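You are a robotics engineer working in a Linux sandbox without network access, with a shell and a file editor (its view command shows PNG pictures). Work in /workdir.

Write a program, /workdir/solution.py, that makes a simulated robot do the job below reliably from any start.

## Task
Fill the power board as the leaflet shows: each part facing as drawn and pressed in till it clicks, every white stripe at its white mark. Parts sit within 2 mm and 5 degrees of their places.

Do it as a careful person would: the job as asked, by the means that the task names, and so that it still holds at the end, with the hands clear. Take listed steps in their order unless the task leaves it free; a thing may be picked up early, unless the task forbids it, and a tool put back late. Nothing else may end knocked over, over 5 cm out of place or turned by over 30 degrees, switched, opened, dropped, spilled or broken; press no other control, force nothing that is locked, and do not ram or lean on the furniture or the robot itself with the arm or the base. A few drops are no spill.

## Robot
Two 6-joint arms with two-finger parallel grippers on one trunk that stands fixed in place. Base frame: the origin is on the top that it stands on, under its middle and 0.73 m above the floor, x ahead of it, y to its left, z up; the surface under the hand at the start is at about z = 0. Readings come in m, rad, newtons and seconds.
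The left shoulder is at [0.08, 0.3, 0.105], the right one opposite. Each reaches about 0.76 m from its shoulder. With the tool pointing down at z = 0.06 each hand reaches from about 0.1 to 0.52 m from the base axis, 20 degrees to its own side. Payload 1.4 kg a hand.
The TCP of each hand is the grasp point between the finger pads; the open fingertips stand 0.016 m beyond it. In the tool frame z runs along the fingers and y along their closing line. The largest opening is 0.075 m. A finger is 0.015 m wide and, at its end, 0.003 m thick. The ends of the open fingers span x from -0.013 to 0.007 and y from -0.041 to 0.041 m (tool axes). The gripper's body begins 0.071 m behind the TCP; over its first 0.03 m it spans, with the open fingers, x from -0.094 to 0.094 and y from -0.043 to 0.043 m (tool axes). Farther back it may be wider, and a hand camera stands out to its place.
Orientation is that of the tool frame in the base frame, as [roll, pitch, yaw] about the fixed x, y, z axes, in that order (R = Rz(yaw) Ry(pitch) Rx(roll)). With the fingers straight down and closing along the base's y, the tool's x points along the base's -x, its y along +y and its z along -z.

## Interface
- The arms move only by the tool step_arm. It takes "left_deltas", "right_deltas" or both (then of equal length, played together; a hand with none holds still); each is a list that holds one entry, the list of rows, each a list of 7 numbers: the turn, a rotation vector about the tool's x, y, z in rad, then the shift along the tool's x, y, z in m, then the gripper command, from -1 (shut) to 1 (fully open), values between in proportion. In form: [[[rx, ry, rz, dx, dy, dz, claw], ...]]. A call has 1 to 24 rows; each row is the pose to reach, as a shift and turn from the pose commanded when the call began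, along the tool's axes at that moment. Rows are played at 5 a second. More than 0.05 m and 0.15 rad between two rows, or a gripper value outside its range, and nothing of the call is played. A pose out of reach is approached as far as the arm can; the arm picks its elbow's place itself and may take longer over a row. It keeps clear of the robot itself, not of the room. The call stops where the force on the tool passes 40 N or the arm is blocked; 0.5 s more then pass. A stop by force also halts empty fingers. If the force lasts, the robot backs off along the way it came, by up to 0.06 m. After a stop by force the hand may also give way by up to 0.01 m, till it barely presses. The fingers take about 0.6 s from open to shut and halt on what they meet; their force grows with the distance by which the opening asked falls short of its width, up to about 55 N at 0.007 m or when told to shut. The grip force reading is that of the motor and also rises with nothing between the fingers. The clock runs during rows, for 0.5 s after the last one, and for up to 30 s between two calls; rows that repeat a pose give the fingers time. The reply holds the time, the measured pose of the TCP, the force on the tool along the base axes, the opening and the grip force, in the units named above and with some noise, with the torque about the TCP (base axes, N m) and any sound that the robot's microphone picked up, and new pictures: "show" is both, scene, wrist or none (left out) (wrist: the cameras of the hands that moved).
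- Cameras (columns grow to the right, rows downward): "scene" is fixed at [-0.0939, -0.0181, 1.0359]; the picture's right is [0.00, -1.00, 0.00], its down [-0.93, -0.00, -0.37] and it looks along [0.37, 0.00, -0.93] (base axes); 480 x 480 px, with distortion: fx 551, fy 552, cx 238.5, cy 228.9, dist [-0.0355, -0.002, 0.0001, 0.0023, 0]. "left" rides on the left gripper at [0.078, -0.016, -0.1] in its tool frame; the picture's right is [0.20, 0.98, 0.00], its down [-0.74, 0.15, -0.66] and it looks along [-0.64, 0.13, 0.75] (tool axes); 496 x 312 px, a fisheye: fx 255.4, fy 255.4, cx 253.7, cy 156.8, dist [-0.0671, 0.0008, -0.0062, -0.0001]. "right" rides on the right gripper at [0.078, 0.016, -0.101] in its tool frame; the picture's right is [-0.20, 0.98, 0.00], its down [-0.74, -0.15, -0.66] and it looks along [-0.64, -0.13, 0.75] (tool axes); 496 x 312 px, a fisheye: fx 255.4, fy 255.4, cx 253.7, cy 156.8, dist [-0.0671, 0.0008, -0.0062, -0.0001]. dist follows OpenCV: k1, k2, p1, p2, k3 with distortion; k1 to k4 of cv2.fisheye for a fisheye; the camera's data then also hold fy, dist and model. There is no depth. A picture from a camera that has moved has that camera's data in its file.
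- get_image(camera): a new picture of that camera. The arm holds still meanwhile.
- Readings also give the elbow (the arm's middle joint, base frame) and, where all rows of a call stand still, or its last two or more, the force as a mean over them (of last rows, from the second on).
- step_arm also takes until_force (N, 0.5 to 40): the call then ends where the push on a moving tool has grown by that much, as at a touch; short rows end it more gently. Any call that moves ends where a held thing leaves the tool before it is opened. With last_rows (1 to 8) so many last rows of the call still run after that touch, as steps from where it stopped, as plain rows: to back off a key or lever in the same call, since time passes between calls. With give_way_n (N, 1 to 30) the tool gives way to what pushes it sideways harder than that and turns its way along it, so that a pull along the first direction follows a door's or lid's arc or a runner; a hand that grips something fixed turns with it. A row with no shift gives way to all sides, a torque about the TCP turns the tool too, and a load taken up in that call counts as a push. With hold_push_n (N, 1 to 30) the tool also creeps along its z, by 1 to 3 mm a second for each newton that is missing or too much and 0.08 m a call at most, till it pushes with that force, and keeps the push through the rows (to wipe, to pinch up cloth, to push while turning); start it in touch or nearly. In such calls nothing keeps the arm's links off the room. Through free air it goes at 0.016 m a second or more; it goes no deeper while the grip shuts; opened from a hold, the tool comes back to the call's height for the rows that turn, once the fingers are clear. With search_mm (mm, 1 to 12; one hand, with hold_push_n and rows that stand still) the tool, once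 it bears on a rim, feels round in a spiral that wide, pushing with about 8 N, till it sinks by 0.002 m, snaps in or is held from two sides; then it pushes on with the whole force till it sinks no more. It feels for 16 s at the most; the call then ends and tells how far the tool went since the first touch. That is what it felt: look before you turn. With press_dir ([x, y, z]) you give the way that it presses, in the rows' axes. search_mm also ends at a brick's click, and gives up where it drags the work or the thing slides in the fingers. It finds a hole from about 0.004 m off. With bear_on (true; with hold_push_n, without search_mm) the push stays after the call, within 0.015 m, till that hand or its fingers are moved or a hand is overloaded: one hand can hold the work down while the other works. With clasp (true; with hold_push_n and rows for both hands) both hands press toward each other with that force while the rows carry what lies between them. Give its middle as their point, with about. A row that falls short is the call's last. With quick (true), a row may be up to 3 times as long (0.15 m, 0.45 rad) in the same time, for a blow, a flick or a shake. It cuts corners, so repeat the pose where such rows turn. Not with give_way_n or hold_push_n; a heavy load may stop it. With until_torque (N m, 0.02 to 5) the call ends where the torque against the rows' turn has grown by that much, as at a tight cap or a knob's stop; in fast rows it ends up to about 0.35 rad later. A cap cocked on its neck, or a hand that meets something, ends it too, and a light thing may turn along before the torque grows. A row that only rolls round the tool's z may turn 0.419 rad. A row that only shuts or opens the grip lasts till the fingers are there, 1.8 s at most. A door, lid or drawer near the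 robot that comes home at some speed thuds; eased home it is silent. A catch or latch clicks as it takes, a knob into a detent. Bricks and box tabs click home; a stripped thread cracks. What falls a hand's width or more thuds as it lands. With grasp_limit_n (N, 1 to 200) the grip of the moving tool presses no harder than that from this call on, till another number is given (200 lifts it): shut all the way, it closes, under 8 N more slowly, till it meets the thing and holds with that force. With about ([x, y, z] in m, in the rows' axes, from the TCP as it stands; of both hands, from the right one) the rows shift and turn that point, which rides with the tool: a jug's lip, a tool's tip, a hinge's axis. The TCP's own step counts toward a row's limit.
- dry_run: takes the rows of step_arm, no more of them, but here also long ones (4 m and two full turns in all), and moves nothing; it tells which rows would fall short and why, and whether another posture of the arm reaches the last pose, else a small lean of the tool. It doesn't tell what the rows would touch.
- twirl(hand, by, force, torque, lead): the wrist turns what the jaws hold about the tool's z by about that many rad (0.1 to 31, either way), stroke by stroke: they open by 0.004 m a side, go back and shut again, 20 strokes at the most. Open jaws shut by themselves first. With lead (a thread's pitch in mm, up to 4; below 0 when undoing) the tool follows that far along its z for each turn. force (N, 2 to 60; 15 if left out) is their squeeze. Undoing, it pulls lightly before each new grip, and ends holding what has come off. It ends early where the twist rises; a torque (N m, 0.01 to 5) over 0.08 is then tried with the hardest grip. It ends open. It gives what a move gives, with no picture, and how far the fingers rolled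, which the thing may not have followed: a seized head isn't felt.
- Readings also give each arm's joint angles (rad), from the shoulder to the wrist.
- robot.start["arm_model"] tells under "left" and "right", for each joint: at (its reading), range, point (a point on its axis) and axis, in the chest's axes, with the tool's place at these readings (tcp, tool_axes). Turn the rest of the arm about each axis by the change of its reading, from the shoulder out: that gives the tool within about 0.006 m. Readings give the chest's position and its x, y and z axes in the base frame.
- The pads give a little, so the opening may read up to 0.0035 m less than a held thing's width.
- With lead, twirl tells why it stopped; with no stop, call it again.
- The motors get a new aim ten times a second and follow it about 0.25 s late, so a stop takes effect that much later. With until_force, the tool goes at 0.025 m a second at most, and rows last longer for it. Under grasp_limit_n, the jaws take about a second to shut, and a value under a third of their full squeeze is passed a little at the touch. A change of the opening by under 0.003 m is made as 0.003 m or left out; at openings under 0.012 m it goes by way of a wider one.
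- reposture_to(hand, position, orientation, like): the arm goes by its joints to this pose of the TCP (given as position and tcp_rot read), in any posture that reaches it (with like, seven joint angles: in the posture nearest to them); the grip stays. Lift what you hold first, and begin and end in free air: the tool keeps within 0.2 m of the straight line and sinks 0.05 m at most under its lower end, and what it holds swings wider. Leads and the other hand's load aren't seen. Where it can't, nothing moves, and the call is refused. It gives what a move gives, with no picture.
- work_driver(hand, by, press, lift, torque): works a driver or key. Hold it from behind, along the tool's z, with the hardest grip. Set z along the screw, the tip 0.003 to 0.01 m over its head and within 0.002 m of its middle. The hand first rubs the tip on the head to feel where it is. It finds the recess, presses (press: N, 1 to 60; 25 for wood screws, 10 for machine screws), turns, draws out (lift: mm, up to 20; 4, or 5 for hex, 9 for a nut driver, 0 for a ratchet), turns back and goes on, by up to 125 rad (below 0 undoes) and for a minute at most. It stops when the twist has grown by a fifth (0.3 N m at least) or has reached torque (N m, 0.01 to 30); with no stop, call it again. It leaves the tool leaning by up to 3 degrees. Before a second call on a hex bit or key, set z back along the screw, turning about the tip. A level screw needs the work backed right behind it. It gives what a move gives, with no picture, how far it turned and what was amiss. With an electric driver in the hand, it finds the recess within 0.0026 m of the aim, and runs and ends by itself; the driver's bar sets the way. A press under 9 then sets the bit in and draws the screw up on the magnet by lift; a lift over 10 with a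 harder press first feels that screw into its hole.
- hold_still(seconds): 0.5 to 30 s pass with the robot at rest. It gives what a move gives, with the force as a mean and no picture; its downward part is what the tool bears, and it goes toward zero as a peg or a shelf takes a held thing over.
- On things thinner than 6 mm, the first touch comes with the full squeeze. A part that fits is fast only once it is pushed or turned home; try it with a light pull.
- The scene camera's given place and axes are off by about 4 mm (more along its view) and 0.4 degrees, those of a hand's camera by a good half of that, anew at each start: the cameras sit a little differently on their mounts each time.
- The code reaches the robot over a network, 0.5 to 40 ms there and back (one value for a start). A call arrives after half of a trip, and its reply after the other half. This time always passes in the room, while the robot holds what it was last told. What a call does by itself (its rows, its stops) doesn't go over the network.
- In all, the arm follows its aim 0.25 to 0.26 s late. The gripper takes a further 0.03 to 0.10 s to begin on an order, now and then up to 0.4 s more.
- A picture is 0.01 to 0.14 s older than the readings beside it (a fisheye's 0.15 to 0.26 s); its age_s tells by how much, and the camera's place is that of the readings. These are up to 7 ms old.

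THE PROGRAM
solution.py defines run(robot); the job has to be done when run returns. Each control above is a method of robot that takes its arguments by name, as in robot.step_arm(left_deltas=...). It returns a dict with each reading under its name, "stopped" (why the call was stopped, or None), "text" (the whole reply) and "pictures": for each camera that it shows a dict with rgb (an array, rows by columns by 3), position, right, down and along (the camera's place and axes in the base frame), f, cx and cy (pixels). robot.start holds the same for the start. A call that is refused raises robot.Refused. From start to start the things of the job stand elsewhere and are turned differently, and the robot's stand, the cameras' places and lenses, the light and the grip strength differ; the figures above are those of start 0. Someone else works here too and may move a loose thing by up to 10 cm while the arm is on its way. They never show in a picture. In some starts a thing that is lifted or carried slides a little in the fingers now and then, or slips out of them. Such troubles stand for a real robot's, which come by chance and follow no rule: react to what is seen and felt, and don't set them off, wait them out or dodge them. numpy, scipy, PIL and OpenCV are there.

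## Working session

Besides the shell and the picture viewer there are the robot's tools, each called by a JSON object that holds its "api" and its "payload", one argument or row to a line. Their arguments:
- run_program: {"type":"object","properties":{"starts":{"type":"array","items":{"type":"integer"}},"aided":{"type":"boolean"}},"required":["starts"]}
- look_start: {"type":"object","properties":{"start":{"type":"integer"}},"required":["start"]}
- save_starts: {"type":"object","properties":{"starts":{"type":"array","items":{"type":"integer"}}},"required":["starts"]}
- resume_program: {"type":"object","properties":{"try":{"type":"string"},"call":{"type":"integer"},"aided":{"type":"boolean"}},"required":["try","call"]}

Start 0 reads:
t: 0.0
left_position: [0.3984, 0.2946, 0.1098]
left_tcp_rot: [-3.129, -0.011, -3.136]
left_ft_force: [0.4, 0.1, -1.0]
left_torque: [-0.02, -0.01, 0.02]
left_width: 0.075
left_gripper_force: 0.1
left_joint angles: [0.009, 0.442, 0.0, 1.347, 1.363, 1.559, 0.014]
left_elbow: [0.193, 0.299, 0.3439]
right_position: [0.3973, -0.2953, 0.1219]
right_tcp_rot: [3.133, -0.023, 3.138]
right_ft_force: [-0.6, 0.4, 0.2]
right_torque: [0.04, -0.03, 0.03]
right_width: 0.075
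right_gripper_force: 0.1
right_joint angles: [0.009, 0.452, 0.0, 1.285, 1.428, 1.562, 0.012]
right_elbow: [0.1948, -0.2991, 0.3431]
chest position: [-0.0, 0.0, 0.1048]
chest axes: [[1.0, 0.0, 0.0], [0.0, 1.0, 0.0], [0.0, 0.0, 1.0]]
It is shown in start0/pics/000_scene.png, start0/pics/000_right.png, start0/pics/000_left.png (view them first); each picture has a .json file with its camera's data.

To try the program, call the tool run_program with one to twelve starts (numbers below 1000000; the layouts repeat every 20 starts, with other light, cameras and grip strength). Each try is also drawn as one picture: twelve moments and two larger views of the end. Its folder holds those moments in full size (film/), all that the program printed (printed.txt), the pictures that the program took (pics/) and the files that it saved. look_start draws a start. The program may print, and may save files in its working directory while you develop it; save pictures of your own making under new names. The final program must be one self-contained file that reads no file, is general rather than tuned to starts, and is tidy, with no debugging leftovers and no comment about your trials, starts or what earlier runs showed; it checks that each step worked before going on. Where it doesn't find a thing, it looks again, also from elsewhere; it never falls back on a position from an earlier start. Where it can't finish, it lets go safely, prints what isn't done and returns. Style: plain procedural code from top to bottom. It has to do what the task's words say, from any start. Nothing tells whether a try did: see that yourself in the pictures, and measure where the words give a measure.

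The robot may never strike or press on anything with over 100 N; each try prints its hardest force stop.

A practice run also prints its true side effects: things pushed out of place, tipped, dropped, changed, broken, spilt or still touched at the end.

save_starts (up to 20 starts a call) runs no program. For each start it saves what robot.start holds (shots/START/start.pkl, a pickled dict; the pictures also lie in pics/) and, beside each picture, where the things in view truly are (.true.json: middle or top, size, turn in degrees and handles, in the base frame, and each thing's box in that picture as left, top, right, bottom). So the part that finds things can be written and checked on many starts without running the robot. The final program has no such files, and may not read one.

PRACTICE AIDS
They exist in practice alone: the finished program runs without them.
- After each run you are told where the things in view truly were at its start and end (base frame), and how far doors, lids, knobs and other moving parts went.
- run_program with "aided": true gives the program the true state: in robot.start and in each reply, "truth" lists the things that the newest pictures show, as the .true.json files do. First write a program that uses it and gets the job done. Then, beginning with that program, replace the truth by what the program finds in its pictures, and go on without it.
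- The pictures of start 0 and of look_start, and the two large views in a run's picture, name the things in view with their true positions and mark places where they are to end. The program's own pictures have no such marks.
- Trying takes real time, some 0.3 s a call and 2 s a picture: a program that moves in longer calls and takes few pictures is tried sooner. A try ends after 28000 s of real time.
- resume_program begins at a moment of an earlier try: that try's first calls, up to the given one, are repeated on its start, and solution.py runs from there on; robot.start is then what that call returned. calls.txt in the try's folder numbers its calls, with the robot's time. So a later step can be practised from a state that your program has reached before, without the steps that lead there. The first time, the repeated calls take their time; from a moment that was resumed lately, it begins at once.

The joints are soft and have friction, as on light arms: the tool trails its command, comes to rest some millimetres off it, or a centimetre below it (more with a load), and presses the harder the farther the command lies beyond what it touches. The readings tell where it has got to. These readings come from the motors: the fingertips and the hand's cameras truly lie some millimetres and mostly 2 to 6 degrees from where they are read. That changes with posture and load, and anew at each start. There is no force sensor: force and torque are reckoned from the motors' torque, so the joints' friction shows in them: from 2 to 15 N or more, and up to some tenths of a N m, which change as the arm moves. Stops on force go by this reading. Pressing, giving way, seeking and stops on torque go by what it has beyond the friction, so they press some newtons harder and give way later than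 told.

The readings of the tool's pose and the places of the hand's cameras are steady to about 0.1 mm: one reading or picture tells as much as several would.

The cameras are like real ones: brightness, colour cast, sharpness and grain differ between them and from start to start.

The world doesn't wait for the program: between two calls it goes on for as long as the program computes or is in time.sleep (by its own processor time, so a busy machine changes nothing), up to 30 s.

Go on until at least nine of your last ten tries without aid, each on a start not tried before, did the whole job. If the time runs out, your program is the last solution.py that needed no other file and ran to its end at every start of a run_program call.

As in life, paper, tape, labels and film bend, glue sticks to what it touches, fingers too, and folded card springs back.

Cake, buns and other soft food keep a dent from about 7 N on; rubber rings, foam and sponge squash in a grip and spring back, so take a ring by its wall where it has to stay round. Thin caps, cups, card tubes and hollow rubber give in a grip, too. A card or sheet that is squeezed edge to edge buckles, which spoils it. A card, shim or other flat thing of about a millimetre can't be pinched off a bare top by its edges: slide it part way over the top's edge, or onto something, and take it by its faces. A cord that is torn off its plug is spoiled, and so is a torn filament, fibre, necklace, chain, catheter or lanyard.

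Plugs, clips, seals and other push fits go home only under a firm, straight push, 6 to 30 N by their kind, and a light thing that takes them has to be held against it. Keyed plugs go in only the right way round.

```bash
cd /workdir; ls -laR . | head -50; cat start0/pics/*.json; nproc; free -g; python3 -c "import cv2, scipy, numpy; print(cv2.__version__, scipy.__version__, numpy.__version__)"; pip list 2>/dev/null
```

```text
.:
total 16
drwxr-xr-x  4 agent agent 4096 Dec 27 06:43 .
drwxr-xr-x 22 root  root  4096 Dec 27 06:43 ..
drwxr-xr-x  2 agent agent 4096 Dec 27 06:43 pics
drwxr-xr-x  3 agent agent 4096 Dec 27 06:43 start0

./pics:
total 8
drwxr-xr-x 2 agent agent 4096 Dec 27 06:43 .
drwxr-xr-x 4 agent agent 4096 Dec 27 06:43 ..

./start0:
total 12
drwxr-xr-x 3 agent agent 4096 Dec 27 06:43 .
drwxr-xr-x 4 agent agent 4096 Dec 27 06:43 ..
drwxr-xr-x 2 agent agent 4096 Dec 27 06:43 pics

./start0/pics:
total 776
drwxr-xr-x 2 agent agent   4096 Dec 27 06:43 .
drwxr-xr-x 3 agent agent   4096 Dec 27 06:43 ..
-rw-r--r-- 1 agent agent    275 Jan  1  1970 000_left.json
-rw-r--r-- 1 agent agent 214974 Jan  1  1970 000_left.png
-rw-r--r-- 1 agent agent    276 Jan  1  1970 000_right.json
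-rw-r--r-- 1 agent agent 237000 Jan  1  1970 000_right.png
-rw-r--r-- 1 agent agent    273 Jan  1  1970 000_scene.json
-rw-r--r-- 1 agent agent 316550 Jan  1  1970 000_scene.png
{"position": [0.322, 0.2784, 0.2107], "right": [-0.2079, 0.9781, -0.0092], "down": [0.7451, 0.1645, 0.6464], "along": [0.6337, 0.1274, -0.763], "f": 255.4, "cx": 253.7, "cy": 156.8, "fy": 255.4, "dist": [-0.0671, 0.0008, -0.0062, -0.0001], "model": "fisheye", "age_s": 0.222}{"position": [0.3206, -0.279, 0.2244], "right": [0.2066, 0.9785, 0.0041], "down": [0.7538, -0.1619, 0.6369], "along": [0.6237, -0.1285, -0.771], "f": 255.4, "cx": 253.7, "cy": 156.8, "fy": 255.4, "dist": [-0.0671, 0.0008, -0.0062, -0.0001], "model": "fisheye", "age_s": 0.175}{"position": [-0.0939, -0.0181, 1.0359], "right": [0.0034, -1.0, 0.0], "down": [-0.928, -0.0032, -0.3726], "along": [0.3726, 0.0013, -0.928], "f": 551.0, "cx": 238.5, "cy": 228.9, "fy": 552.0, "dist": [-0.0355, -0.002, 0.0001, 0.0023, 0], "model": "radial", "age_s": 0.104}2
               total        used        free      shared  buff/cache   available
Mem:               3           0           3           0           0           3
Swap:              0           0           0
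4.12.0 1.16.1 2.3.5
```

View /workdir/start0/pics/000_scene.png

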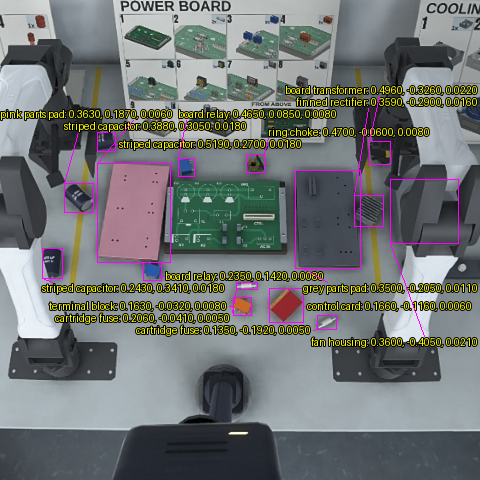

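View /workdir/start0/pics/000_right.png

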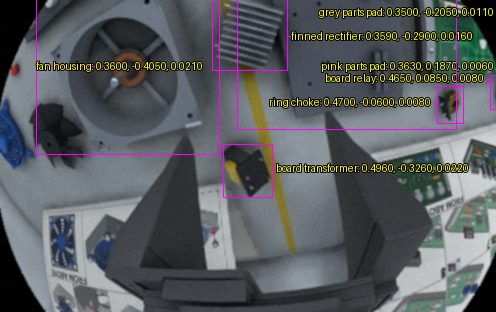

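View /workdir/start0/pics/000_left.png

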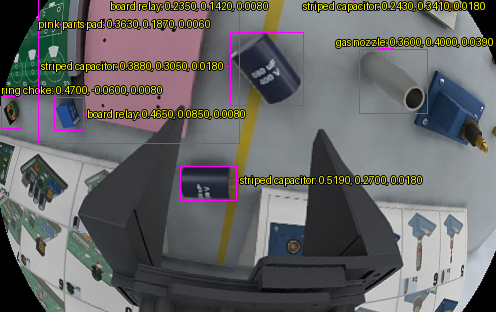

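{"api": "save_starts", "payload": {
  "starts": [0,1,2,3,4,5,6,7,8,9,10,11,12,13,14,15,16,17,18,19]
}}

```text
shots/0: start.pkl, pics/000_scene.true.json, pics/000_right.true.json, pics/000_left.true.json
shots/1: start.pkl, pics/000_scene.true.json, pics/000_right.true.json, pics/000_left.true.json
shots/2: start.pkl, pics/000_scene.true.json, pics/000_right.true.json, pics/000_left.true.json
shots/3: start.pkl, pics/000_scene.true.json, pics/000_right.true.json, pics/000_left.true.json
shots/4: start.pkl, pics/000_scene.true.json, pics/000_right.true.json, pics/000_left.true.json
shots/5: start.pkl, pics/000_scene.true.json, pics/000_right.true.json, pics/000_left.true.json
shots/6: start.pkl, pics/000_scene.true.json, pics/000_right.true.json, pics/000_left.true.json
shots/7: start.pkl, pics/000_scene.true.json, pics/000_right.true.json, pics/000_left.true.json
shots/8: start.pkl, pics/000_scene.true.json, pics/000_right.true.json, pics/000_left.true.json
shots/9: start.pkl, pics/000_scene.true.json, pics/000_right.true.json, pics/000_left.true.json
shots/10: start.pkl, pics/000_scene.true.json, pics/000_right.true.json, pics/000_left.true.json
shots/11: start.pkl, pics/000_scene.true.json, pics/000_right.true.json, pics/000_left.true.json
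shots/12: start.pkl, pics/000_scene.true.json, pics/000_right.true.json, pics/000_left.true.json
shots/13: start.pkl, pics/000_scene.true.json, pics/000_right.true.json, pics/000_left.true.json
shots/14: start.pkl, pics/000_scene.true.json, pics/000_right.true.json, pics/000_left.true.json
shots/15: start.pkl, pics/000_scene.true.json, pics/000_right.true.json, pics/000_left.true.json
shots/16: start.pkl, pics/000_scene.true.json, pics/000_right.true.json, pics/000_left.true.json
shots/17: start.pkl, pics/000_scene.true.json, pics/000_right.true.json, pics/000_left.true.json
shots/18: start.pkl, pics/000_scene.true.json, pics/000_right.true.json, pics/000_left.true.json
shots/19: start.pkl, pics/000_scene.true.json, pics/000_right.true.json, pics/000_left.true.json
```

```bash
cd /workdir; ls -R shots/0; cat shots/0/pics/000_scene.true.json; python3 -c "
import pickle
d=pickle.load(open('shots/0/start.pkl','rb'))
for k,v in d.items():
    if k=='pictures':
        for c,p in v.items(): print(c,{a:(b if a!='rgb' else b.shape) for a,b in p.items()})
    else: print(k,':',v)
"
```

```text
shots/0:
pics
start.pkl

shots/0/pics:
000_left.json
000_left.png
000_left.true.json
000_right.json
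000_right.png
000_right.true.json
000_scene.json
000_scene.png
000_scene.true.json
{"time_s": 0.0, "things": [{"name": "striped capacitor", "centre": [0.519, 0.27, 0.018], "size": [0.035, 0.035, 0.055], "yaw": 100.0, "tilt": 90, "foot_top_z": [0.0, 0.035], "box": [97, 132, 115, 151]}, {"name": "striped capacitor", "centre": [0.243, 0.341, 0.018], "size": [0.035, 0.035, 0.055], "yaw": -178.0, "tilt": 90, "foot_top_z": [0.0, 0.035], "box": [42, 248, 62, 278]}, {"name": "striped capacitor", "centre": [0.388, 0.305, 0.018], "size": [0.035, 0.035, 0.055], "yaw": 48.0, "tilt": 90, "foot_top_z": [0.0, 0.035], "box": [64, 183, 93, 212]}, {"name": "board relay", "centre": [0.465, 0.085, 0.008], "size": [0.029, 0.016, 0.027], "yaw": -165.0, "tilt": 90, "foot_top_z": [0.0, 0.016], "box": [178, 158, 194, 176]}, {"name": "board relay", "centre": [0.235, 0.142, 0.008], "size": [0.029, 0.016, 0.027], "yaw": -107.0, "tilt": 90, "foot_top_z": [0.0, 0.016], "box": [143, 262, 161, 280]}, {"name": "ring choke", "centre": [0.47, -0.06, 0.008], "size": [0.032, 0.018, 0.038], "yaw": -154.0, "tilt": 95, "foot_top_z": [-0.002, 0.019], "box": [246, 154, 264, 172]}, {"name": "finned rectifier", "centre": [0.359, -0.29, 0.016], "size": [0.05, 0.026, 0.045], "yaw": 151.0, "tilt": 83, "foot_top_z": [-0.001, 0.033], "box": [354, 195, 383, 226]}, {"name": "board transformer", "centre": [0.496, -0.326, 0.022], "size": [0.042, 0.032, 0.043], "yaw": 3.0, "tilt": 139, "foot_top_z": [-0.005, 0.048], "box": [369, 141, 390, 164]}, {"name": "terminal block", "centre": [0.163, -0.032, 0.008], "size": [0.032, 0.016, 0.025], "yaw": 64.0, "tilt": 90, "foot_top_z": [0.0, 0.016], "box": [233, 297, 251, 315]}, {"name": "cartridge fuse", "centre": [0.206, -0.041, 0.005], "size": [0.038, 0.01, 0.01], "yaw": 95.0, "tilt":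 0, "foot_top_z": [0.0, 0.01], "box": [236, 282, 257, 289]}, {"name": "cartridge fuse", "centre": [0.135, -0.192, 0.005], "size": [0.038, 0.01, 0.01], "yaw": 118.0, "tilt": 0, "foot_top_z": [0.0, 0.01], "box": [317, 315, 336, 329]}, {"name": "control card", "centre": [0.166, -0.116, 0.006], "size": [0.054, 0.011, 0.04], "yaw": -45.0, "tilt": 90, "foot_top_z": [0.0, 0.011], "box": [269, 288, 303, 322]}, {"name": "gas nozzle", "centre": [0.36, 0.4, 0.039], "size": [0.025, 0.024, 0.078], "yaw": -90.0, "tilt": 0, "foot_top_z": [0.0, 0.078]}, {"name": "pink parts pad", "centre": [0.363, 0.187, 0.006], "size": [0.12, 0.21, 0.012], "yaw": -94.0, "tilt": 0, "foot_top_z": [0.0, 0.012], "box": [97, 163, 170, 262]}, {"name": "grey parts pad", "centre": [0.35, -0.205, 0.011], "size": [0.12, 0.21, 0.021], "yaw": -90.0, "tilt": 0, "foot_top_z": [0.0, 0.021], "box": [295, 170, 360, 268]}, {"name": "fan housing", "centre": [0.36, -0.405, 0.021], "size": [0.124, 0.124, 0.042], "yaw": -90.0, "tilt": 0, "foot_top_z": [0.0, 0.042], "box": [390, 179, 458, 243]}]}stopped : None
text : t: 0.0
left_position: [0.3984, 0.2946, 0.1098]
left_tcp_rot: [-3.129, -0.011, -3.136]
left_ft_force: [0.4, 0.1, -1.0]
left_torque: [-0.02, -0.01, 0.02]
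left_width: 0.075
left_gripper_force: 0.1
left_joint angles: [0.009, 0.442, 0.0, 1.347, 1.363, 1.559, 0.014]
left_elbow: [0.193, 0.299, 0.3439]
right_position: [0.3973, -0.2953, 0.1219]
right_tcp_rot: [3.133, -0.023, 3.138]
right_ft_force: [-0.6, 0.4, 0.2]
right_torque: [0.04, -0.03, 0.03]
right_width: 0.075
right_gripper_force: 0.1
right_joint angles: [0.009, 0.452, 0.0, 1.285, 1.428, 1.562, 0.012]
right_elbow: [0.1948, -0.2991, 0.3431]
chest position: [-0.0, 0.0, 0.1048]
chest axes: [[1.0, 0.0, 0.0], [0.0, 1.0, 0.0], [0.0, 0.0, 1.0]]
t : 0.0
left_position : [0.3984, 0.2946, 0.1098]
left_tcp_rot : [-3.129, -0.011, -3.136]
left_ft_force : [0.4, 0.1, -1.0]
left_torque : [-0.02, -0.01, 0.02]
left_width : 0.075
left_gripper_force : 0.1
left_joint angles : [0.009, 0.442, 0.0, 1.347, 1.363, 1.559, 0.014]
left_elbow : [0.193, 0.299, 0.3439]
right_position : [0.3973, -0.2953, 0.1219]
right_tcp_rot : [3.133, -0.023, 3.138]
right_ft_force : [-0.6, 0.4, 0.2]
right_torque : [0.04, -0.03, 0.03]
right_width : 0.075
right_gripper_force : 0.1
right_joint angles : [0.009, 0.452, 0.0, 1.285, 1.428, 1.562, 0.012]
right_elbow : [0.1948, -0.2991, 0.3431]
chest position : [-0.0, 0.0, 0.1048]
chest axes : [[1.0, 0.0, 0.0], [0.0, 1.0, 0.0], [0.0, 0.0, 1.0]]
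scene {'position': array([-0.0939, -0.0181,  1.0359]), 'right': array([ 0.0034, -1.    ,  0.    ]), 'down': array([-0.928 , -0.0032, -0.3726]), 'along': array([ 0.3726,  0.0013, -0.928 ]), 'f': 551.0, 'cx': 238.5, 'cy': 228.9, 'fy': 552.0, 'dist': array([-0.0355, -0.002 ,  0.0001,  0.0023,  0.    ]), 'model': 'radial', 'age_s': 0.104, 'rgb': (480, 480, 3)}
right {'position': array([ 0.3206, -0.279 ,  0.2244]), 'right': array([0.2066, 0.9785, 0.0041]), 'down': array([ 0.7538, -0.1619,  0.6369]), 'along': array([ 0.6237, -0.1285, -0.771 ]), 'f': 255.4, 'cx': 253.7, 'cy': 156.8, 'fy': 255.4, 'dist': array([-0.0671,  0.0008, -0.0062, -0.0001]), 'model': 'fisheye', 'age_s': 0.175, 'rgb': (312, 496, 3)}
left {'position': array([0.322 , 0.2784, 0.2107]), 'right': array([-0.2079,  0.9781, -0.0092]), 'down': array([0.7451, 0.1645, 0.6464]), 'along': array([ 0.6337,  0.1274, -0.763 ]), 'f': 255.4, 'cx': 253.7, 'cy': 156.8, 'fy': 255.4, 'dist': array([-0.0671,  0.0008, -0.0062, -0.0001]), 'model': 'fisheye', 'age_s': 0.222, 'rgb': (312, 496, 3)}
arm_model : {'left': {'at': [0.00855, 0.44122, 0.0, 1.3467, 1.36363, 1.55893, 0.01344], 'range': [[-2.58309, 3.01942], [-1.53589, 2.05949], [0.0, 0.0], [0.03491, 3.05433], [-1.53589, 1.53589], [0.03491, 3.10669], [-2.05949, 2.05949]], 'point': [[0.06, 0.3, -0.0409], [0.08, 0.2998, 0.0], [0.08, 0.2998, 0.0], [0.1927, 0.2989, 0.2388], [0.4449, 0.2967, 0.2446], [0.4837, 0.2964, 0.1702], [0.4438, 0.2963, 0.1353]], 'axis': [[0.0, 0.0, -1.0], [0.0085, 1.0, 0.0], [0.0, 0.0, 0.0], [0.0085, 1.0, 0.0], [0.0085, 1.0, 0.0], [0.9999, -0.0085, -0.0099], [0.01, 0.0118, 0.9999]], 'slides': [False, False, False, False, False, False, False], 'tcp': [0.3985, 0.2946, 0.0048], 'tool_axes': [[-0.9999, -0.005, 0.01], [-0.0051, 0.9999, -0.0117], [-0.01, -0.0118, -0.9999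]]}, 'right': {'at': [0.00803, 0.45187, 0.0, 1.28509, 1.42716, 1.56137, 0.01152], 'range': [[-2.58309, 3.01942], [-1.53589, 2.05949], [0.0, 0.0], [0.03491, 3.05433], [-1.53589, 1.53589], [0.03491, 3.10669], [-2.05949, 2.05949]], 'point': [[0.06, -0.3, -0.0409], [0.08, -0.2998, 0.0], [0.08, -0.2998, 0.0], [0.1953, -0.2989, 0.2375], [0.4468, -0.2969, 0.2562], [0.4846, -0.2966, 0.1813], [0.4444, -0.2966, 0.1469]], 'axis': [[0.0, 0.0, 1.0], [-0.008, 1.0, 0.0], [0.0, 0.0, 0.0], [-0.008, 1.0, 0.0], [-0.008, 1.0, 0.0], [-0.9997, -0.008, 0.0227], [-0.0228, 0.0093, -0.9997]], 'slides': [False, False, False, False, False, False, False], 'tcp': [0.3974, -0.2952, 0.0169], 'tool_axes': [[-0.9997, 0.0034, 0.0228], [0.0037, 1.0, 0.0092], [-0.0228, 0.0093, -0.9997]]}}
```

```bash
cd /workdir; mkdir -p v; python3 -c "
import pickle,cv2,numpy as np
d=pickle.load(open('shots/0/start.pkl','rb'))
im=d['pictures']['scene']['rgb'][:,:,::-1]
cv2.imwrite('v/a.png',cv2.resize(im[0:350,30:450],None,fx=3.3,fy=3.3,interpolation=cv2.INTER_CUBIC))
"
```

```text
(no output)
```

View /workdir/v/a.png

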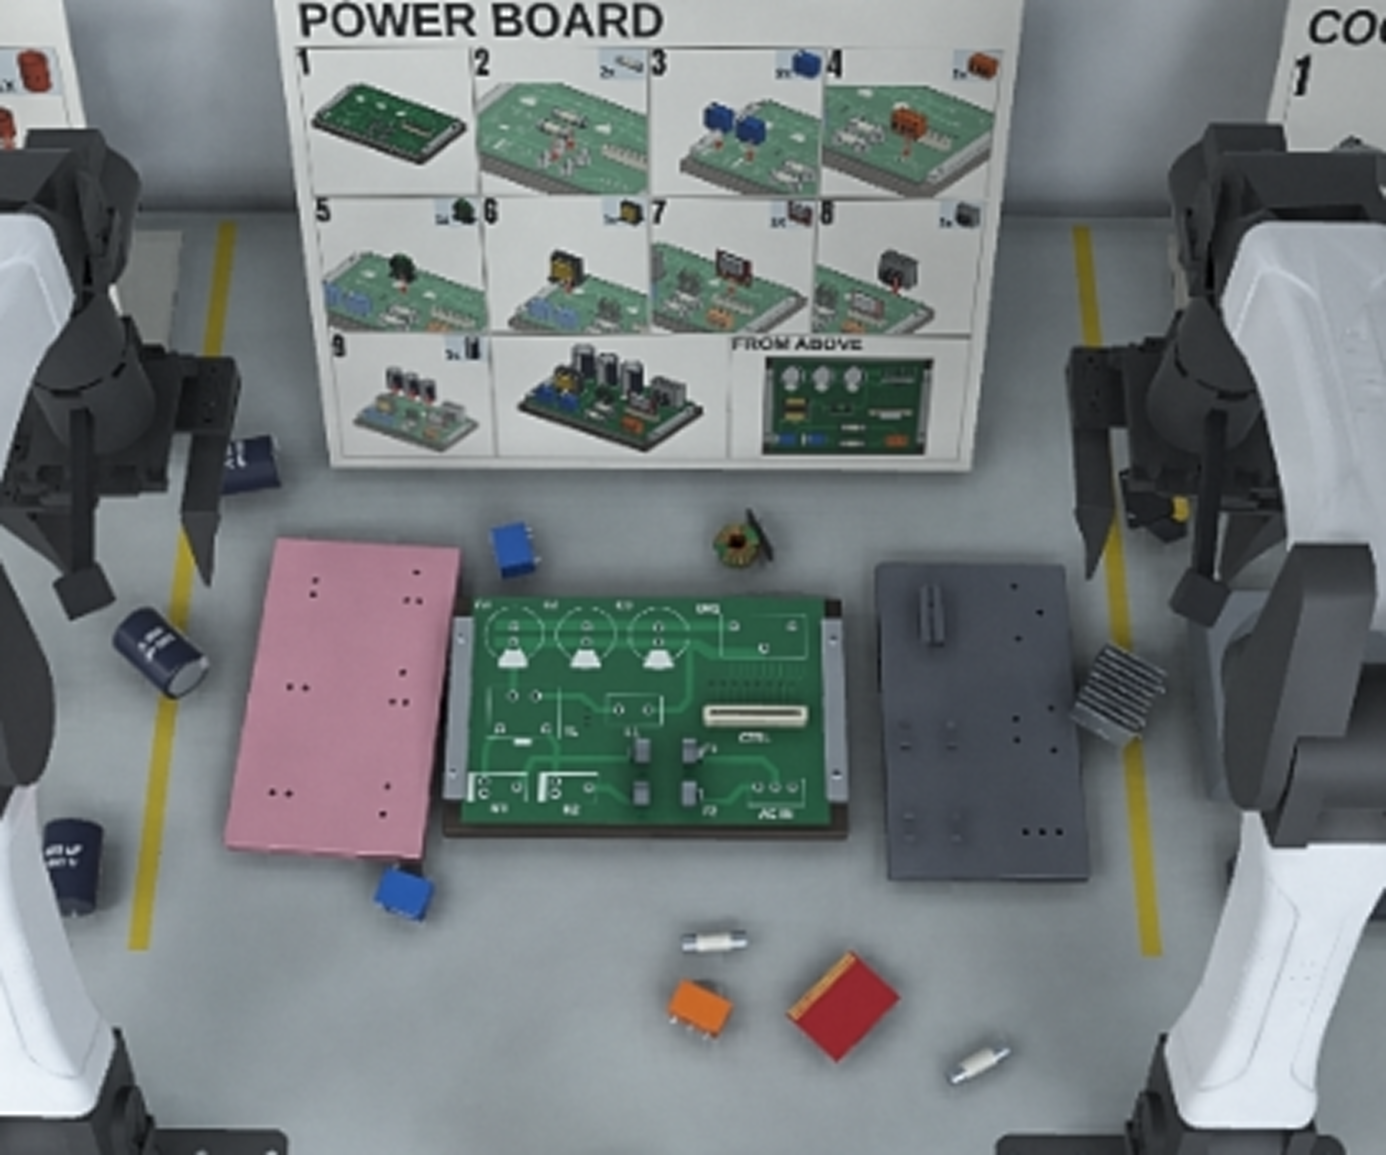

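```bash
cd /workdir; python3 -c "
import pickle,cv2,numpy as np
for g in range(4):
  ims=[]
  for s in range(g*6,min(20,g*6+6)):
    d=pickle.load(open(f'shots/{s}/start.pkl','rb'))
    im=d['pictures']['scene']['rgb'][:,:,::-1]
    im=cv2.resize(im[0:400],None,fx=1.35,fy=1.35,interpolation=cv2.INTER_CUBIC)
    cv2.putText(im,str(s),(5,30),0,1,(0,255,255),2)
    ims.append(im)
  while len(ims)<6: ims.append(ims[0]*0)
  cv2.imwrite(f'v/g{g}.png',np.vstack([np.hstack(ims[:3]),np.hstack(ims[3:])]))
"
python3 -c "
import json
for s in range(20):
    t=json.load(open(f'/workdir/shots/{s}/pics/000_scene.true.json'))['things']
    print(s,len(t),'; '.join('%s %.2f %.2f y%d t%d'%(x['name'].split()[-1][:5],x['centre'][0],x['centre'][1],x['yaw'],x['tilt']) for x in t))
"
```

```text
0 16 capac 0.52 0.27 y100 t90; capac 0.24 0.34 y-178 t90; capac 0.39 0.30 y48 t90; relay 0.47 0.09 y-165 t90; relay 0.23 0.14 y-107 t90; choke 0.47 -0.06 y-154 t95; recti 0.36 -0.29 y151 t83; trans 0.50 -0.33 y3 t139; block 0.16 -0.03 y64 t90; fuse 0.21 -0.04 y95 t0; fuse 0.14 -0.19 y118 t0; card 0.17 -0.12 y-45 t90; nozzl 0.36 0.40 y-90 t0; pad 0.36 0.19 y-94 t0; pad 0.35 -0.20 y-90 t0; housi 0.36 -0.41 y-90 t0
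1 16 capac 0.25 0.12 y-151 t90; capac 0.41 0.14 y-82 t90; capac 0.50 -0.09 y-42 t90; relay 0.24 -0.26 y117 t90; relay 0.11 -0.04 y-50 t90; choke 0.17 -0.25 y-97 t95; recti 0.50 -0.51 y-16 t90; trans 0.32 -0.49 y-5 t105; block 0.20 -0.34 y57 t90; fuse 0.48 -0.15 y34 t0; fuse 0.22 -0.15 y156 t0; card 0.46 -0.29 y154 t90; nozzl 0.36 0.20 y-90 t0; pad 0.35 -0.41 y-90 t0; tip 0.26 0.26 y-90 t0; rack 0.26 0.26 y-90 t0
2 16 capac 0.06 0.12 y173 t90; capac 0.32 0.36 y-11 t90; capac 0.23 0.36 y2 t90; relay 0.43 0.14 y-176 t90; relay 0.15 0.14 y-21 t90; choke 0.11 0.07 y-111 t95; recti 0.08 -0.08 y133 t90; trans 0.24 -0.26 y175 t92; block 0.46 -0.24 y-3 t90; fuse 0.22 -0.19 y-102 t9; fuse 0.22 0.18 y-12 t99; card 0.20 0.05 y-138 t106; housi 0.31 -0.35 y-90 t0; pad 0.30 0.26 y-90 t0; nozzl 0.31 0.45 y-90 t0; pad 0.31 -0.14 y-94 t0
3 16 capac 0.47 0.43 y-116 t90; capac 0.47 0.18 y-20 t90; capac 0.20 0.13 y17 t90; relay 0.49 0.24 y-151 t90; relay 0.39 0.41 y-13 t90; choke 0.45 0.11 y-69 t95; recti 0.25 -0.20 y176 t90; trans 0.09 -0.09 y-114 t139; block 0.22 0.05 y-114 t90; fuse 0.28 -0.04 y11 t81; fuse 0.22 0.23 y-70 t0; card 0.39 -0.13 y123 t90; housi 0.36 -0.30 y-90 t0; pad 0.35 0.30 y-90 t0; rivet 0.24 -0.27 y-90 t0; rivet 0.24 -0.32 y-90 t0
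4 16 capac 0.39 0.51 y89 t90; capac 0.45 0.34 y-37 t90; capac 0.17 0.15 y-113 t90; relay 0.35 0.29 y81 t14; relay 0.23 0.51 y-9 t90; choke 0.18 0.29 y29 t99; recti 0.25 -0.14 y-126 t90; trans 0.07 -0.12 y62 t139; block 0.15 -0.04 y176 t90; fuse 0.16 0.06 y13 t0; fuse 0.41 -0.18 y-22 t0; card 0.43 0.06 y121 t90; housi 0.31 -0.26 y-90 t0; pad 0.30 0.36 y-88 t0; rotor 0.34 -0.41 y-90 t0; leafl 0.57 -0.42 y-90 t0
5 16 capac 0.20 0.14 y-99 t90; capac 0.50 0.09 y127 t90; capac 0.35 0.30 y139 t90; relay 0.51 0.27 y-119 t90; relay 0.47 0.02 y-179 t90; choke 0.26 0.15 y-118 t5; recti 0.16 -0.22 y-138 t90; trans 0.46 -0.30 y-134 t139; block 0.21 0.00 y-141 t90; fuse 0.26 0.02 y88 t0; fuse 0.38 -0.30 y-40 t0; card 0.18 -0.09 y166 t90; nozzl 0.36 0.40 y-90 t0; pad 0.35 0.21 y-93 t0; pad 0.35 -0.20 y-90 t0; housi 0.36 -0.41 y-90 t0
6 16 capac 0.45 0.40 y0 t90; capac 0.50 0.30 y-33 t90; capac 0.17 0.15 y-11 t90; relay 0.19 0.10 y-143 t90; relay 0.17 0.35 y100 t90; choke 0.33 0.38 y-28 t70; recti 0.11 -0.11 y18 t90; trans 0.46 0.04 y-88 t139; block 0.53 -0.16 y23 t90; fuse 0.24 0.00 y8 t0; fuse 0.47 -0.22 y109 t0; card 0.16 -0.19 y2 t90; housi 0.36 -0.30 y-90 t0; pad 0.35 0.30 y-90 t0; rivet 0.24 -0.27 y-90 t0; rivet 0.24 -0.32 y-90 t0
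7 16 capac 0.43 0.21 y-15 t90; capac 0.25 0.06 y-98 t90; capac 0.20 0.03 y-114 t90; relay 0.47 -0.01 y9 t90; relay 0.18 0.16 y-83 t90; choke 0.35 0.21 y-89 t95; recti 0.48 -0.09 y121 t90; trans 0.24 -0.07 y28 t139; block 0.46 -0.40 y-51 t90; fuse 0.47 -0.16 y-133 t0; fuse 0.15 -0.23 y118 t0; card 0.44 -0.28 y21 t90; nozzl 0.36 0.30 y-90 t0; pad 0.34 -0.30 y-90 t0; tip 0.26 0.35 y-90 t0; rack 0.26 0.35 y-90 t0
8 16 capac 0.17 0.13 y75 t90; capac 0.35 0.34 y96 t90; capac 0.28 0.32 y-166 t90; relay 0.50 0.20 y116 t90; relay 0.19 -0.02 y-109 t90; choke 0.48 0.26 y47 t95; recti 0.18 -0.12 y81 t90; trans 0.47 0.02 y-111 t139; block 0.13 -0.23 y-174 t90; fuse 0.25 -0.05 y11 t0; fuse 0.51 -0.30 y178 t0; card 0.24 0.10 y167 t90; nozzl 0.36 0.40 y-90 t0; pad 0.35 0.20 y-90 t0; pad 0.35 -0.20 y-90 t0; housi 0.36 -0.41 y-90 t0
9 16 capac 0.53 0.28 y168 t90; capac 0.25 0.05 y-72 t90; capac 0.50 0.00 y141 t90; relay 0.34 0.32 y-23 t90; relay 0.21 0.29 y-97 t90; choke 0.25 -0.05 y-4 t95; recti 0.47 -0.10 y-36 t90; trans 0.49 -0.17 y-99 t92; block 0.09 -0.10 y96 t90; fuse 0.49 -0.25 y-106 t0; fuse 0.17 0.17 y77 t0; card 0.17 -0.17 y-140 t90; nozzl 0.36 0.40 y-90 t0; pad 0.35 0.20 y-90 t0; pad 0.35 -0.20 y-90 t0; housi 0.36 -0.41 y-90 t0
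10 16 capac 0.48 0.04 y-4 t90; capac 0.20 0.18 y78 t90; capac 0.48 0.14 y57 t90; relay 0.41 0.33 y25 t90; relay 0.18 0.26 y15 t90; choke 0.15 0.09 y39 t95; recti 0.34 -0.30 y-130 t90; trans 0.47 -0.11 y73 t139; block 0.23 -0.05 y-17 t90; fuse 0.18 0.00 y80 t0; fuse 0.11 -0.12 y153 t0; card 0.47 -0.03 y-144 t90; nozzl 0.36 0.40 y-90 t0; pad 0.35 0.20 y-90 t0; pad 0.35 -0.20 y-90 t0; housi 0.36 -0.41 y-90 t0
11 16 capac 0.45 0.23 y-43 t101; capac 0.44 0.42 y-163 t90; capac 0.20 0.34 y116 t90; relay 0.19 0.15 y161 t90; relay 0.23 0.24 y-77 t111; choke 0.24 0.03 y42 t95; recti 0.19 -0.17 y-168 t90; trans 0.16 0.01 y-91 t139; block 0.20 -0.05 y-163 t90; fuse 0.29 -0.21 y-75 t0; fuse 0.51 -0.20 y-108 t0; card 0.45 0.13 y19 t94; housi 0.36 -0.30 y-90 t0; pad 0.35 0.30 y-90 t0; rivet 0.24 -0.27 y-90 t0; rivet 0.24 -0.32 y-90 t0
12 16 capac 0.54 0.17 y-84 t90; capac 0.24 -0.04 y13 t90; capac 0.23 -0.15 y179 t90; relay 0.10 0.06 y-6 t90; relay 0.48 -0.13 y-52 t90; choke 0.21 -0.22 y30 t95; recti 0.47 -0.20 y-118 t90; trans 0.19 -0.41 y-41 t139; block 0.15 -0.31 y76 t90; fuse 0.47 -0.03 y39 t0; fuse 0.27 0.08 y-8 t83; card 0.58 -0.37 y26 t90; nozzl 0.36 0.30 y-90 t0; pad 0.35 -0.30 y-90 t0; tip 0.26 0.35 y-90 t0; rack 0.26 0.35 y-90 t0
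13 16 capac 0.45 0.33 y166 t90; capac 0.16 0.27 y171 t90; capac 0.13 0.06 y119 t90; relay 0.20 -0.03 y-171 t90; relay 0.48 -0.08 y-165 t90; choke 0.18 0.15 y117 t95; recti 0.24 -0.10 y143 t90; trans 0.23 -0.20 y67 t139; block 0.55 -0.31 y-157 t90; fuse 0.49 -0.24 y125 t9; fuse 0.22 -0.29 y-58 t0; card 0.34 -0.30 y-96 t90; nozzl 0.36 0.40 y-90 t0; pad 0.35 0.20 y-90 t0; pad 0.40 -0.20 y-88 t0; housi 0.36 -0.41 y-90 t0
14 16 capac 0.44 0.24 y-40 t90; capac 0.16 -0.07 y85 t90; capac 0.45 0.03 y-58 t102; relay 0.33 0.21 y173 t90; relay 0.49 -0.07 y-119 t90; choke 0.42 0.13 y44 t0; recti 0.51 -0.37 y-78 t90; trans 0.50 -0.14 y89 t139; block 0.12 -0.17 y117 t90; fuse 0.22 -0.11 y-32 t0; fuse 0.35 -0.41 y-154 t0; card 0.18 -0.28 y-159 t90; nozzl 0.36 0.30 y-90 t0; pad 0.35 -0.30 y-90 t0; tip 0.26 0.35 y-90 t0; rack 0.26 0.35 y-90 t0
15 16 capac 0.47 0.13 y82 t90; capac 0.26 0.23 y-140 t103; capac 0.15 0.32 y-83 t90; relay 0.15 0.23 y10 t90; relay 0.48 0.22 y-148 t90; choke 0.33 0.42 y45 t95; recti 0.40 -0.20 y15 t90; trans 0.22 0.08 y-99 t92; block 0.23 0.01 y163 t90; fuse 0.12 -0.07 y-166 t0; fuse 0.38 -0.15 y-149 t0; card 0.48 0.01 y-118 t90; housi 0.36 -0.30 y-90 t0; pad 0.35 0.30 y-90 t0; rivet 0.24 -0.27 y-90 t0; rivet 0.24 -0.32 y-90 t0
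16 16 capac 0.24 -0.12 y-132 t90; capac 0.14 0.01 y-21 t90; capac 0.22 -0.26 y162 t90; relay 0.48 -0.11 y160 t90; relay 0.47 0.13 y-17 t90; choke 0.46 -0.30 y108 t95; recti 0.27 -0.49 y78 t90; trans 0.15 -0.27 y28 t139; block 0.46 -0.20 y-100 t90; fuse 0.13 -0.43 y103 t0; fuse 0.14 -0.35 y144 t0; card 0.51 -0.44 y94 t90; rivet 0.24 -0.62 y-90 t0; rivet 0.24 -0.66 y-90 t0; rack 0.24 -0.64 y-90 t0; nozzl 0.36 0.20 y-90 t0
17 16 capac 0.39 0.23 y-163 t90; capac 0.47 -0.04 y1 t90; capac 0.29 0.26 y-179 t90; relay 0.13 0.09 y165 t90; relay 0.46 0.03 y153 t90; choke 0.10 -0.03 y84 t95; recti 0.17 -0.39 y-62 t90; trans 0.55 -0.39 y-72 t139; block 0.35 -0.41 y160 t90; fuse 0.20 -0.21 y-48 t0; fuse 0.17 -0.05 y-49 t0; card 0.32 -0.26 y-34 t90; nozzl 0.36 0.30 y-90 t0; pad 0.35 -0.30 y-90 t0; tip 0.26 0.35 y-90 t0; rack 0.26 0.35 y-90 t0
18 16 capac 0.29 0.56 y41 t90; capac 0.16 0.38 y3 t90; capac 0.51 0.18 y-175 t90; relay 0.16 0.47 y-136 t90; relay 0.23 0.16 y-74 t90; recti 0.15 0.17 y20 t90; trans 0.15 0.08 y41 t139; block 0.49 0.01 y60 t90; fuse 0.47 0.27 y48 t0; fuse 0.18 -0.05 y76 t0; card 0.51 -0.11 y160 t90; rotor 0.40 -0.36 y-90 t0; housi 0.36 -0.20 y-90 t0; pad 0.35 0.41 y-90 t0; rivet 0.24 -0.31 y-90 t0; rivet 0.24 -0.26 y-90 t0
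19 16 capac 0.46 0.05 y54 t90; capac 0.49 0.38 y-34 t90; capac 0.18 0.28 y-24 t90; relay 0.20 0.16 y-127 t90; relay 0.48 0.20 y11 t90; choke 0.41 0.38 y12 t71; recti 0.14 -0.11 y3 t90; trans 0.17 -0.01 y10 t139; block 0.50 -0.07 y-72 t90; fuse 0.25 -0.02 y133 t135; fuse 0.15 0.17 y103 t0; card 0.31 -0.13 y-91 t90; housi 0.36 -0.30 y-90 t0; pad 0.35 0.30 y-90 t0; rivet 0.24 -0.27 y-90 t0; rivet 0.24 -0.32 y-90 t0
```

View /workdir/v/g0.png

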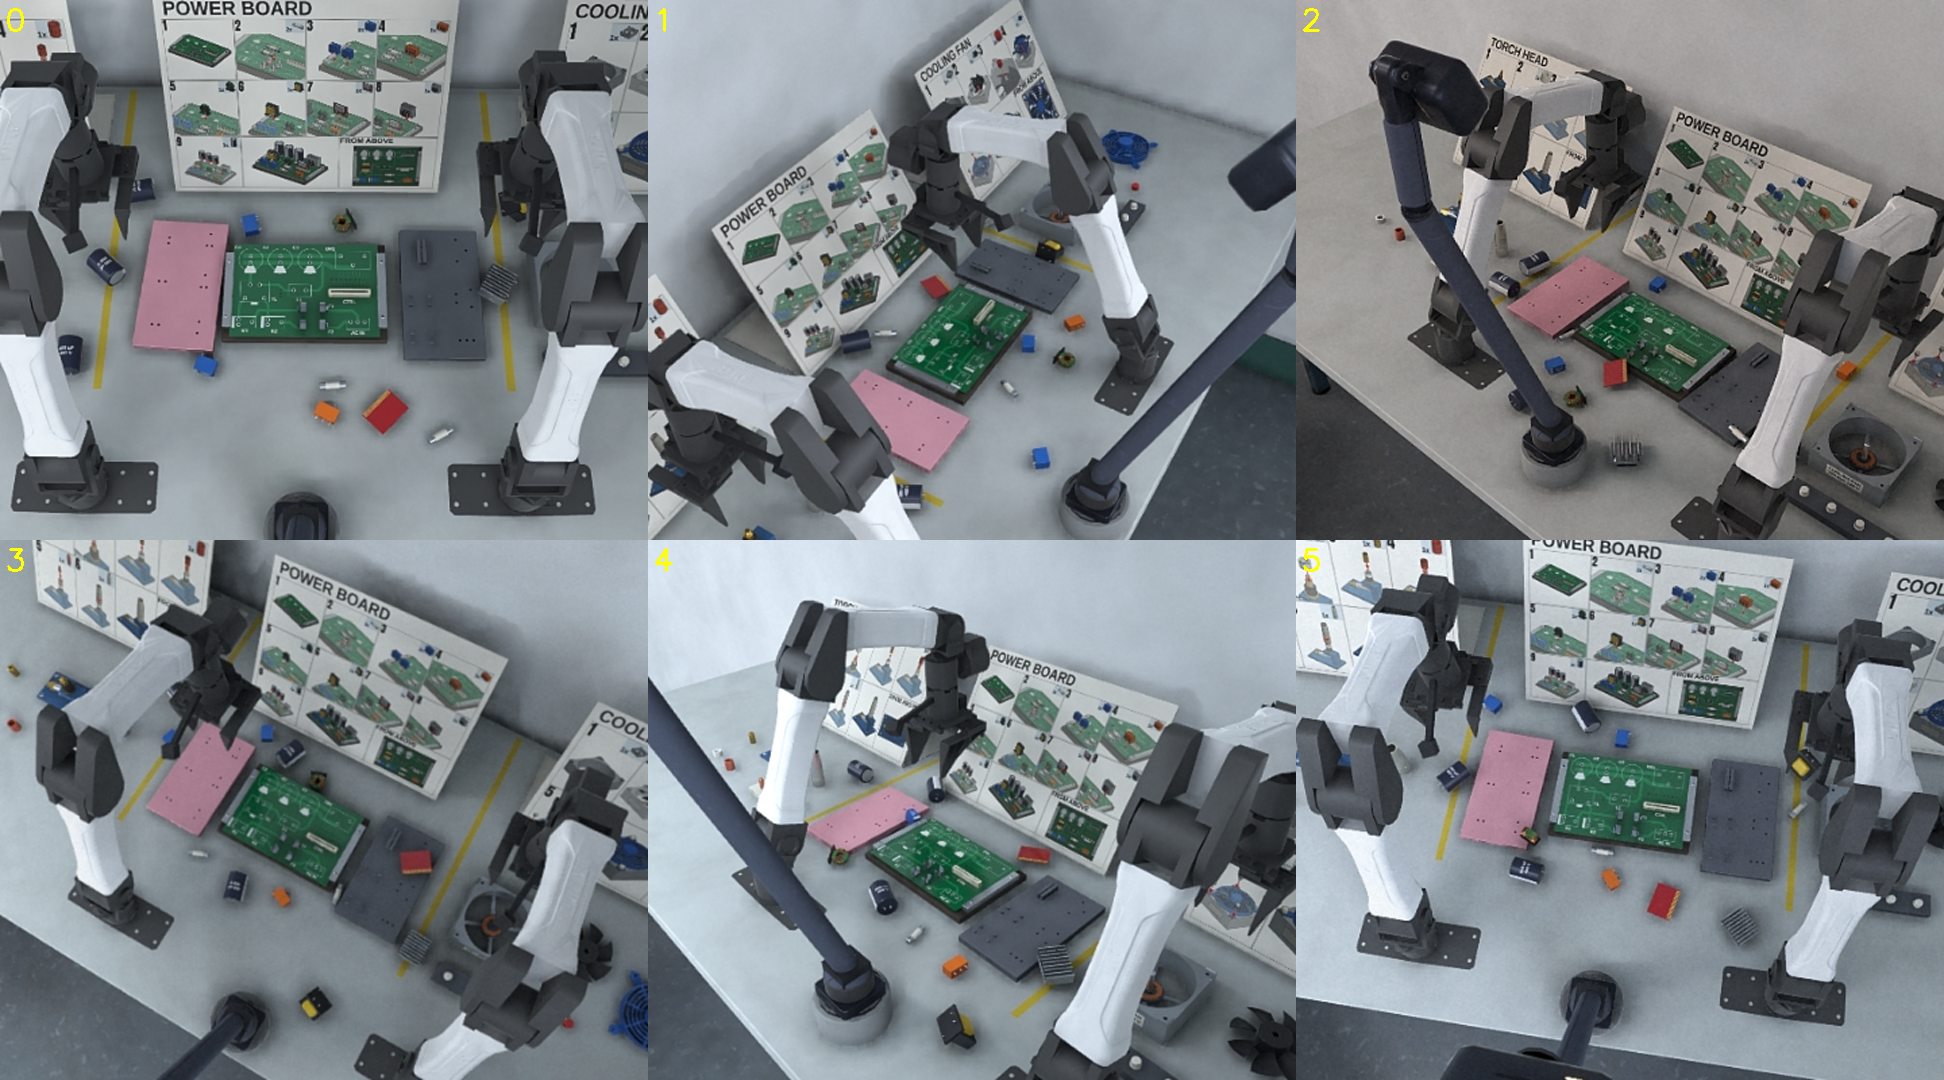

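View /workdir/v/g1.png

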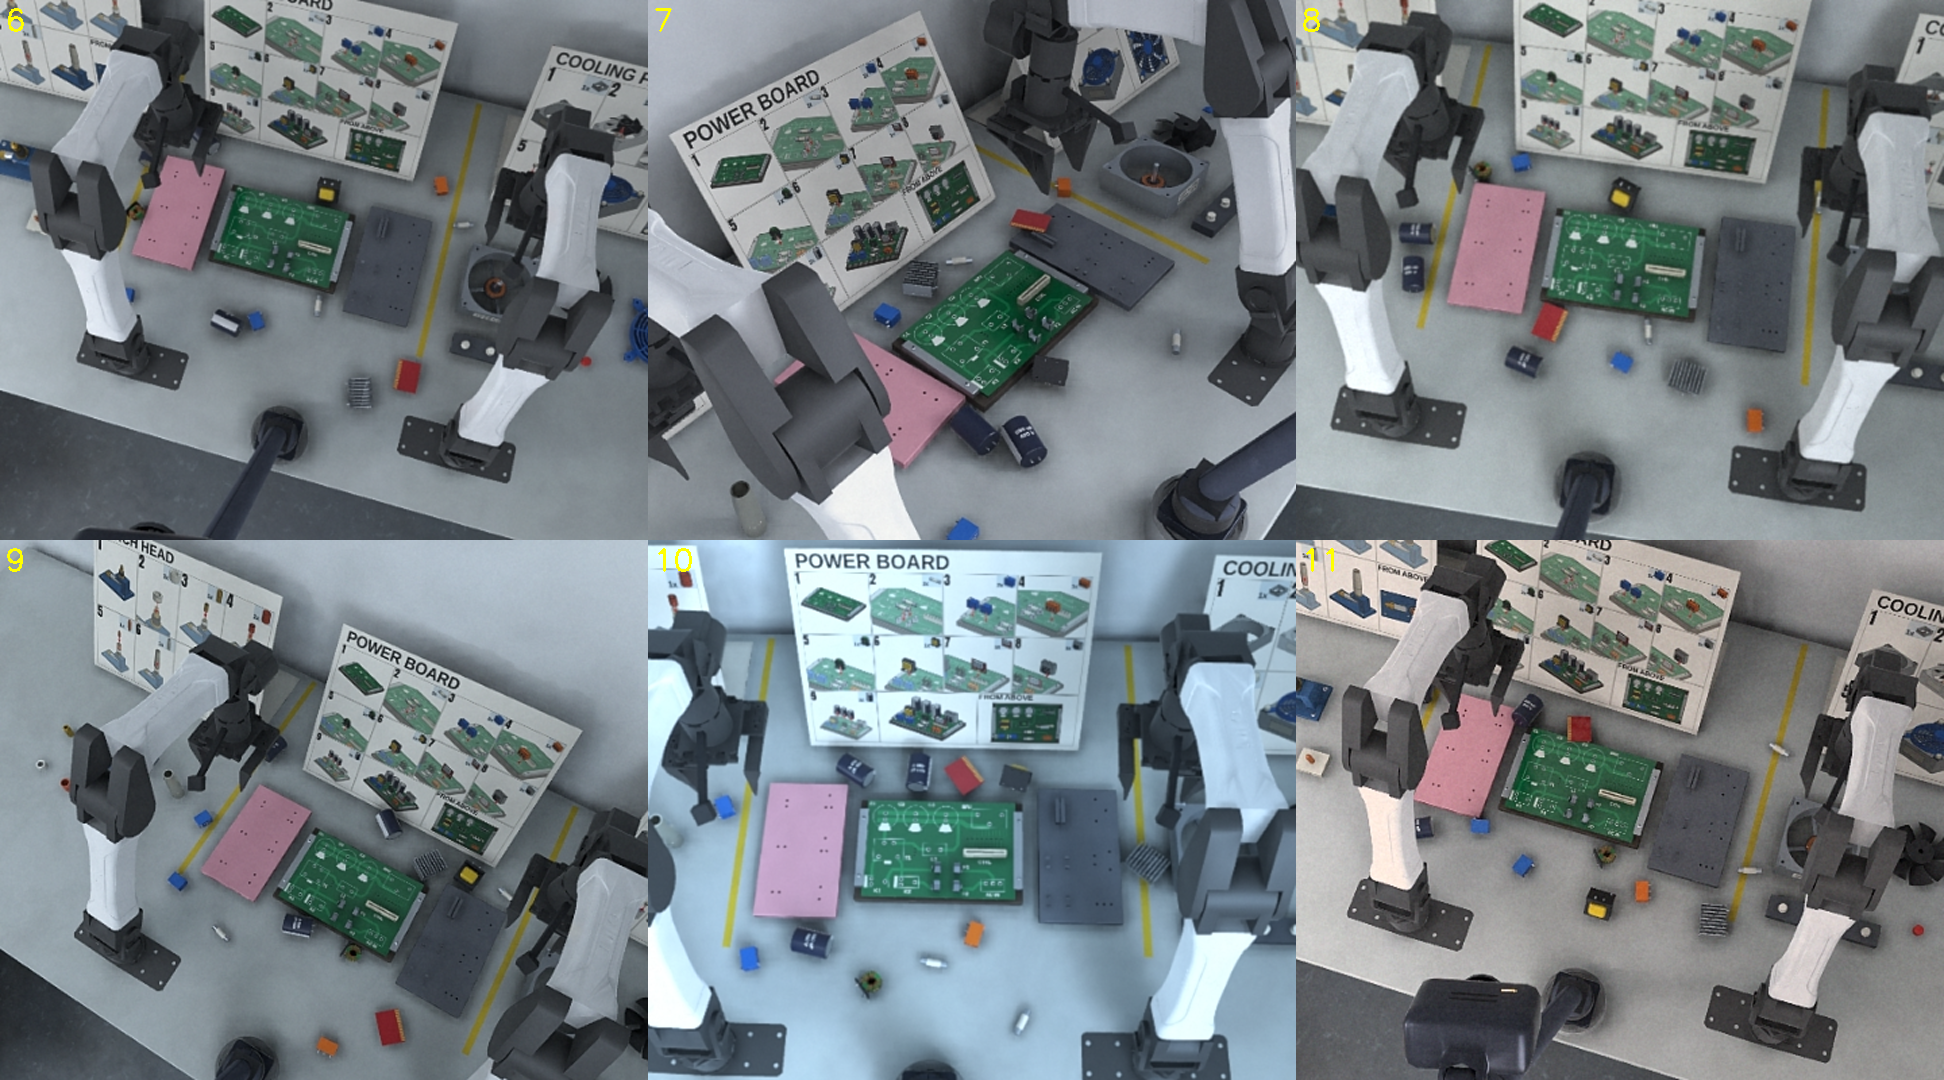

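{"api": "look_start", "payload": {
  "start": 1
}}

```text
t: 0.0
left_position: [0.3977, 0.2942, 0.1142]
left_tcp_rot: [-3.131, -0.01, -3.136]
left_ft_force: [0.0, 0.5, -0.7]
left_torque: [0.01, 0.0, 0.04]
left_width: 0.0749
left_gripper_force: 0.1
left_joint angles: [0.009, 0.44, 0.0, 1.332, 1.381, 1.56, 0.014]
left_elbow: [0.1922, 0.299, 0.3439]
right_position: [0.3981, -0.2952, 0.1219]
right_tcp_rot: [3.133, -0.021, 3.138]
right_ft_force: [0.1, -0.4, 0.0]
right_torque: [-0.01, 0.01, 0.01]
right_width: 0.0749
right_gripper_force: 0.1
right_joint angles: [0.009, 0.452, 0.0, 1.283, 1.426, 1.562, 0.012]
right_elbow: [0.195, -0.2989, 0.3421]
chest position: [0.0001, 0.0, 0.1049]
chest axes: [[1.0, 0.0, 0.0], [0.0, 1.0, 0.0], [0.0, 0.0, 1.0]]
pictures: runs/002_start1/pics/000_scene.png, runs/002_start1/pics/000_right.png, runs/002_start1/pics/000_left.png
```

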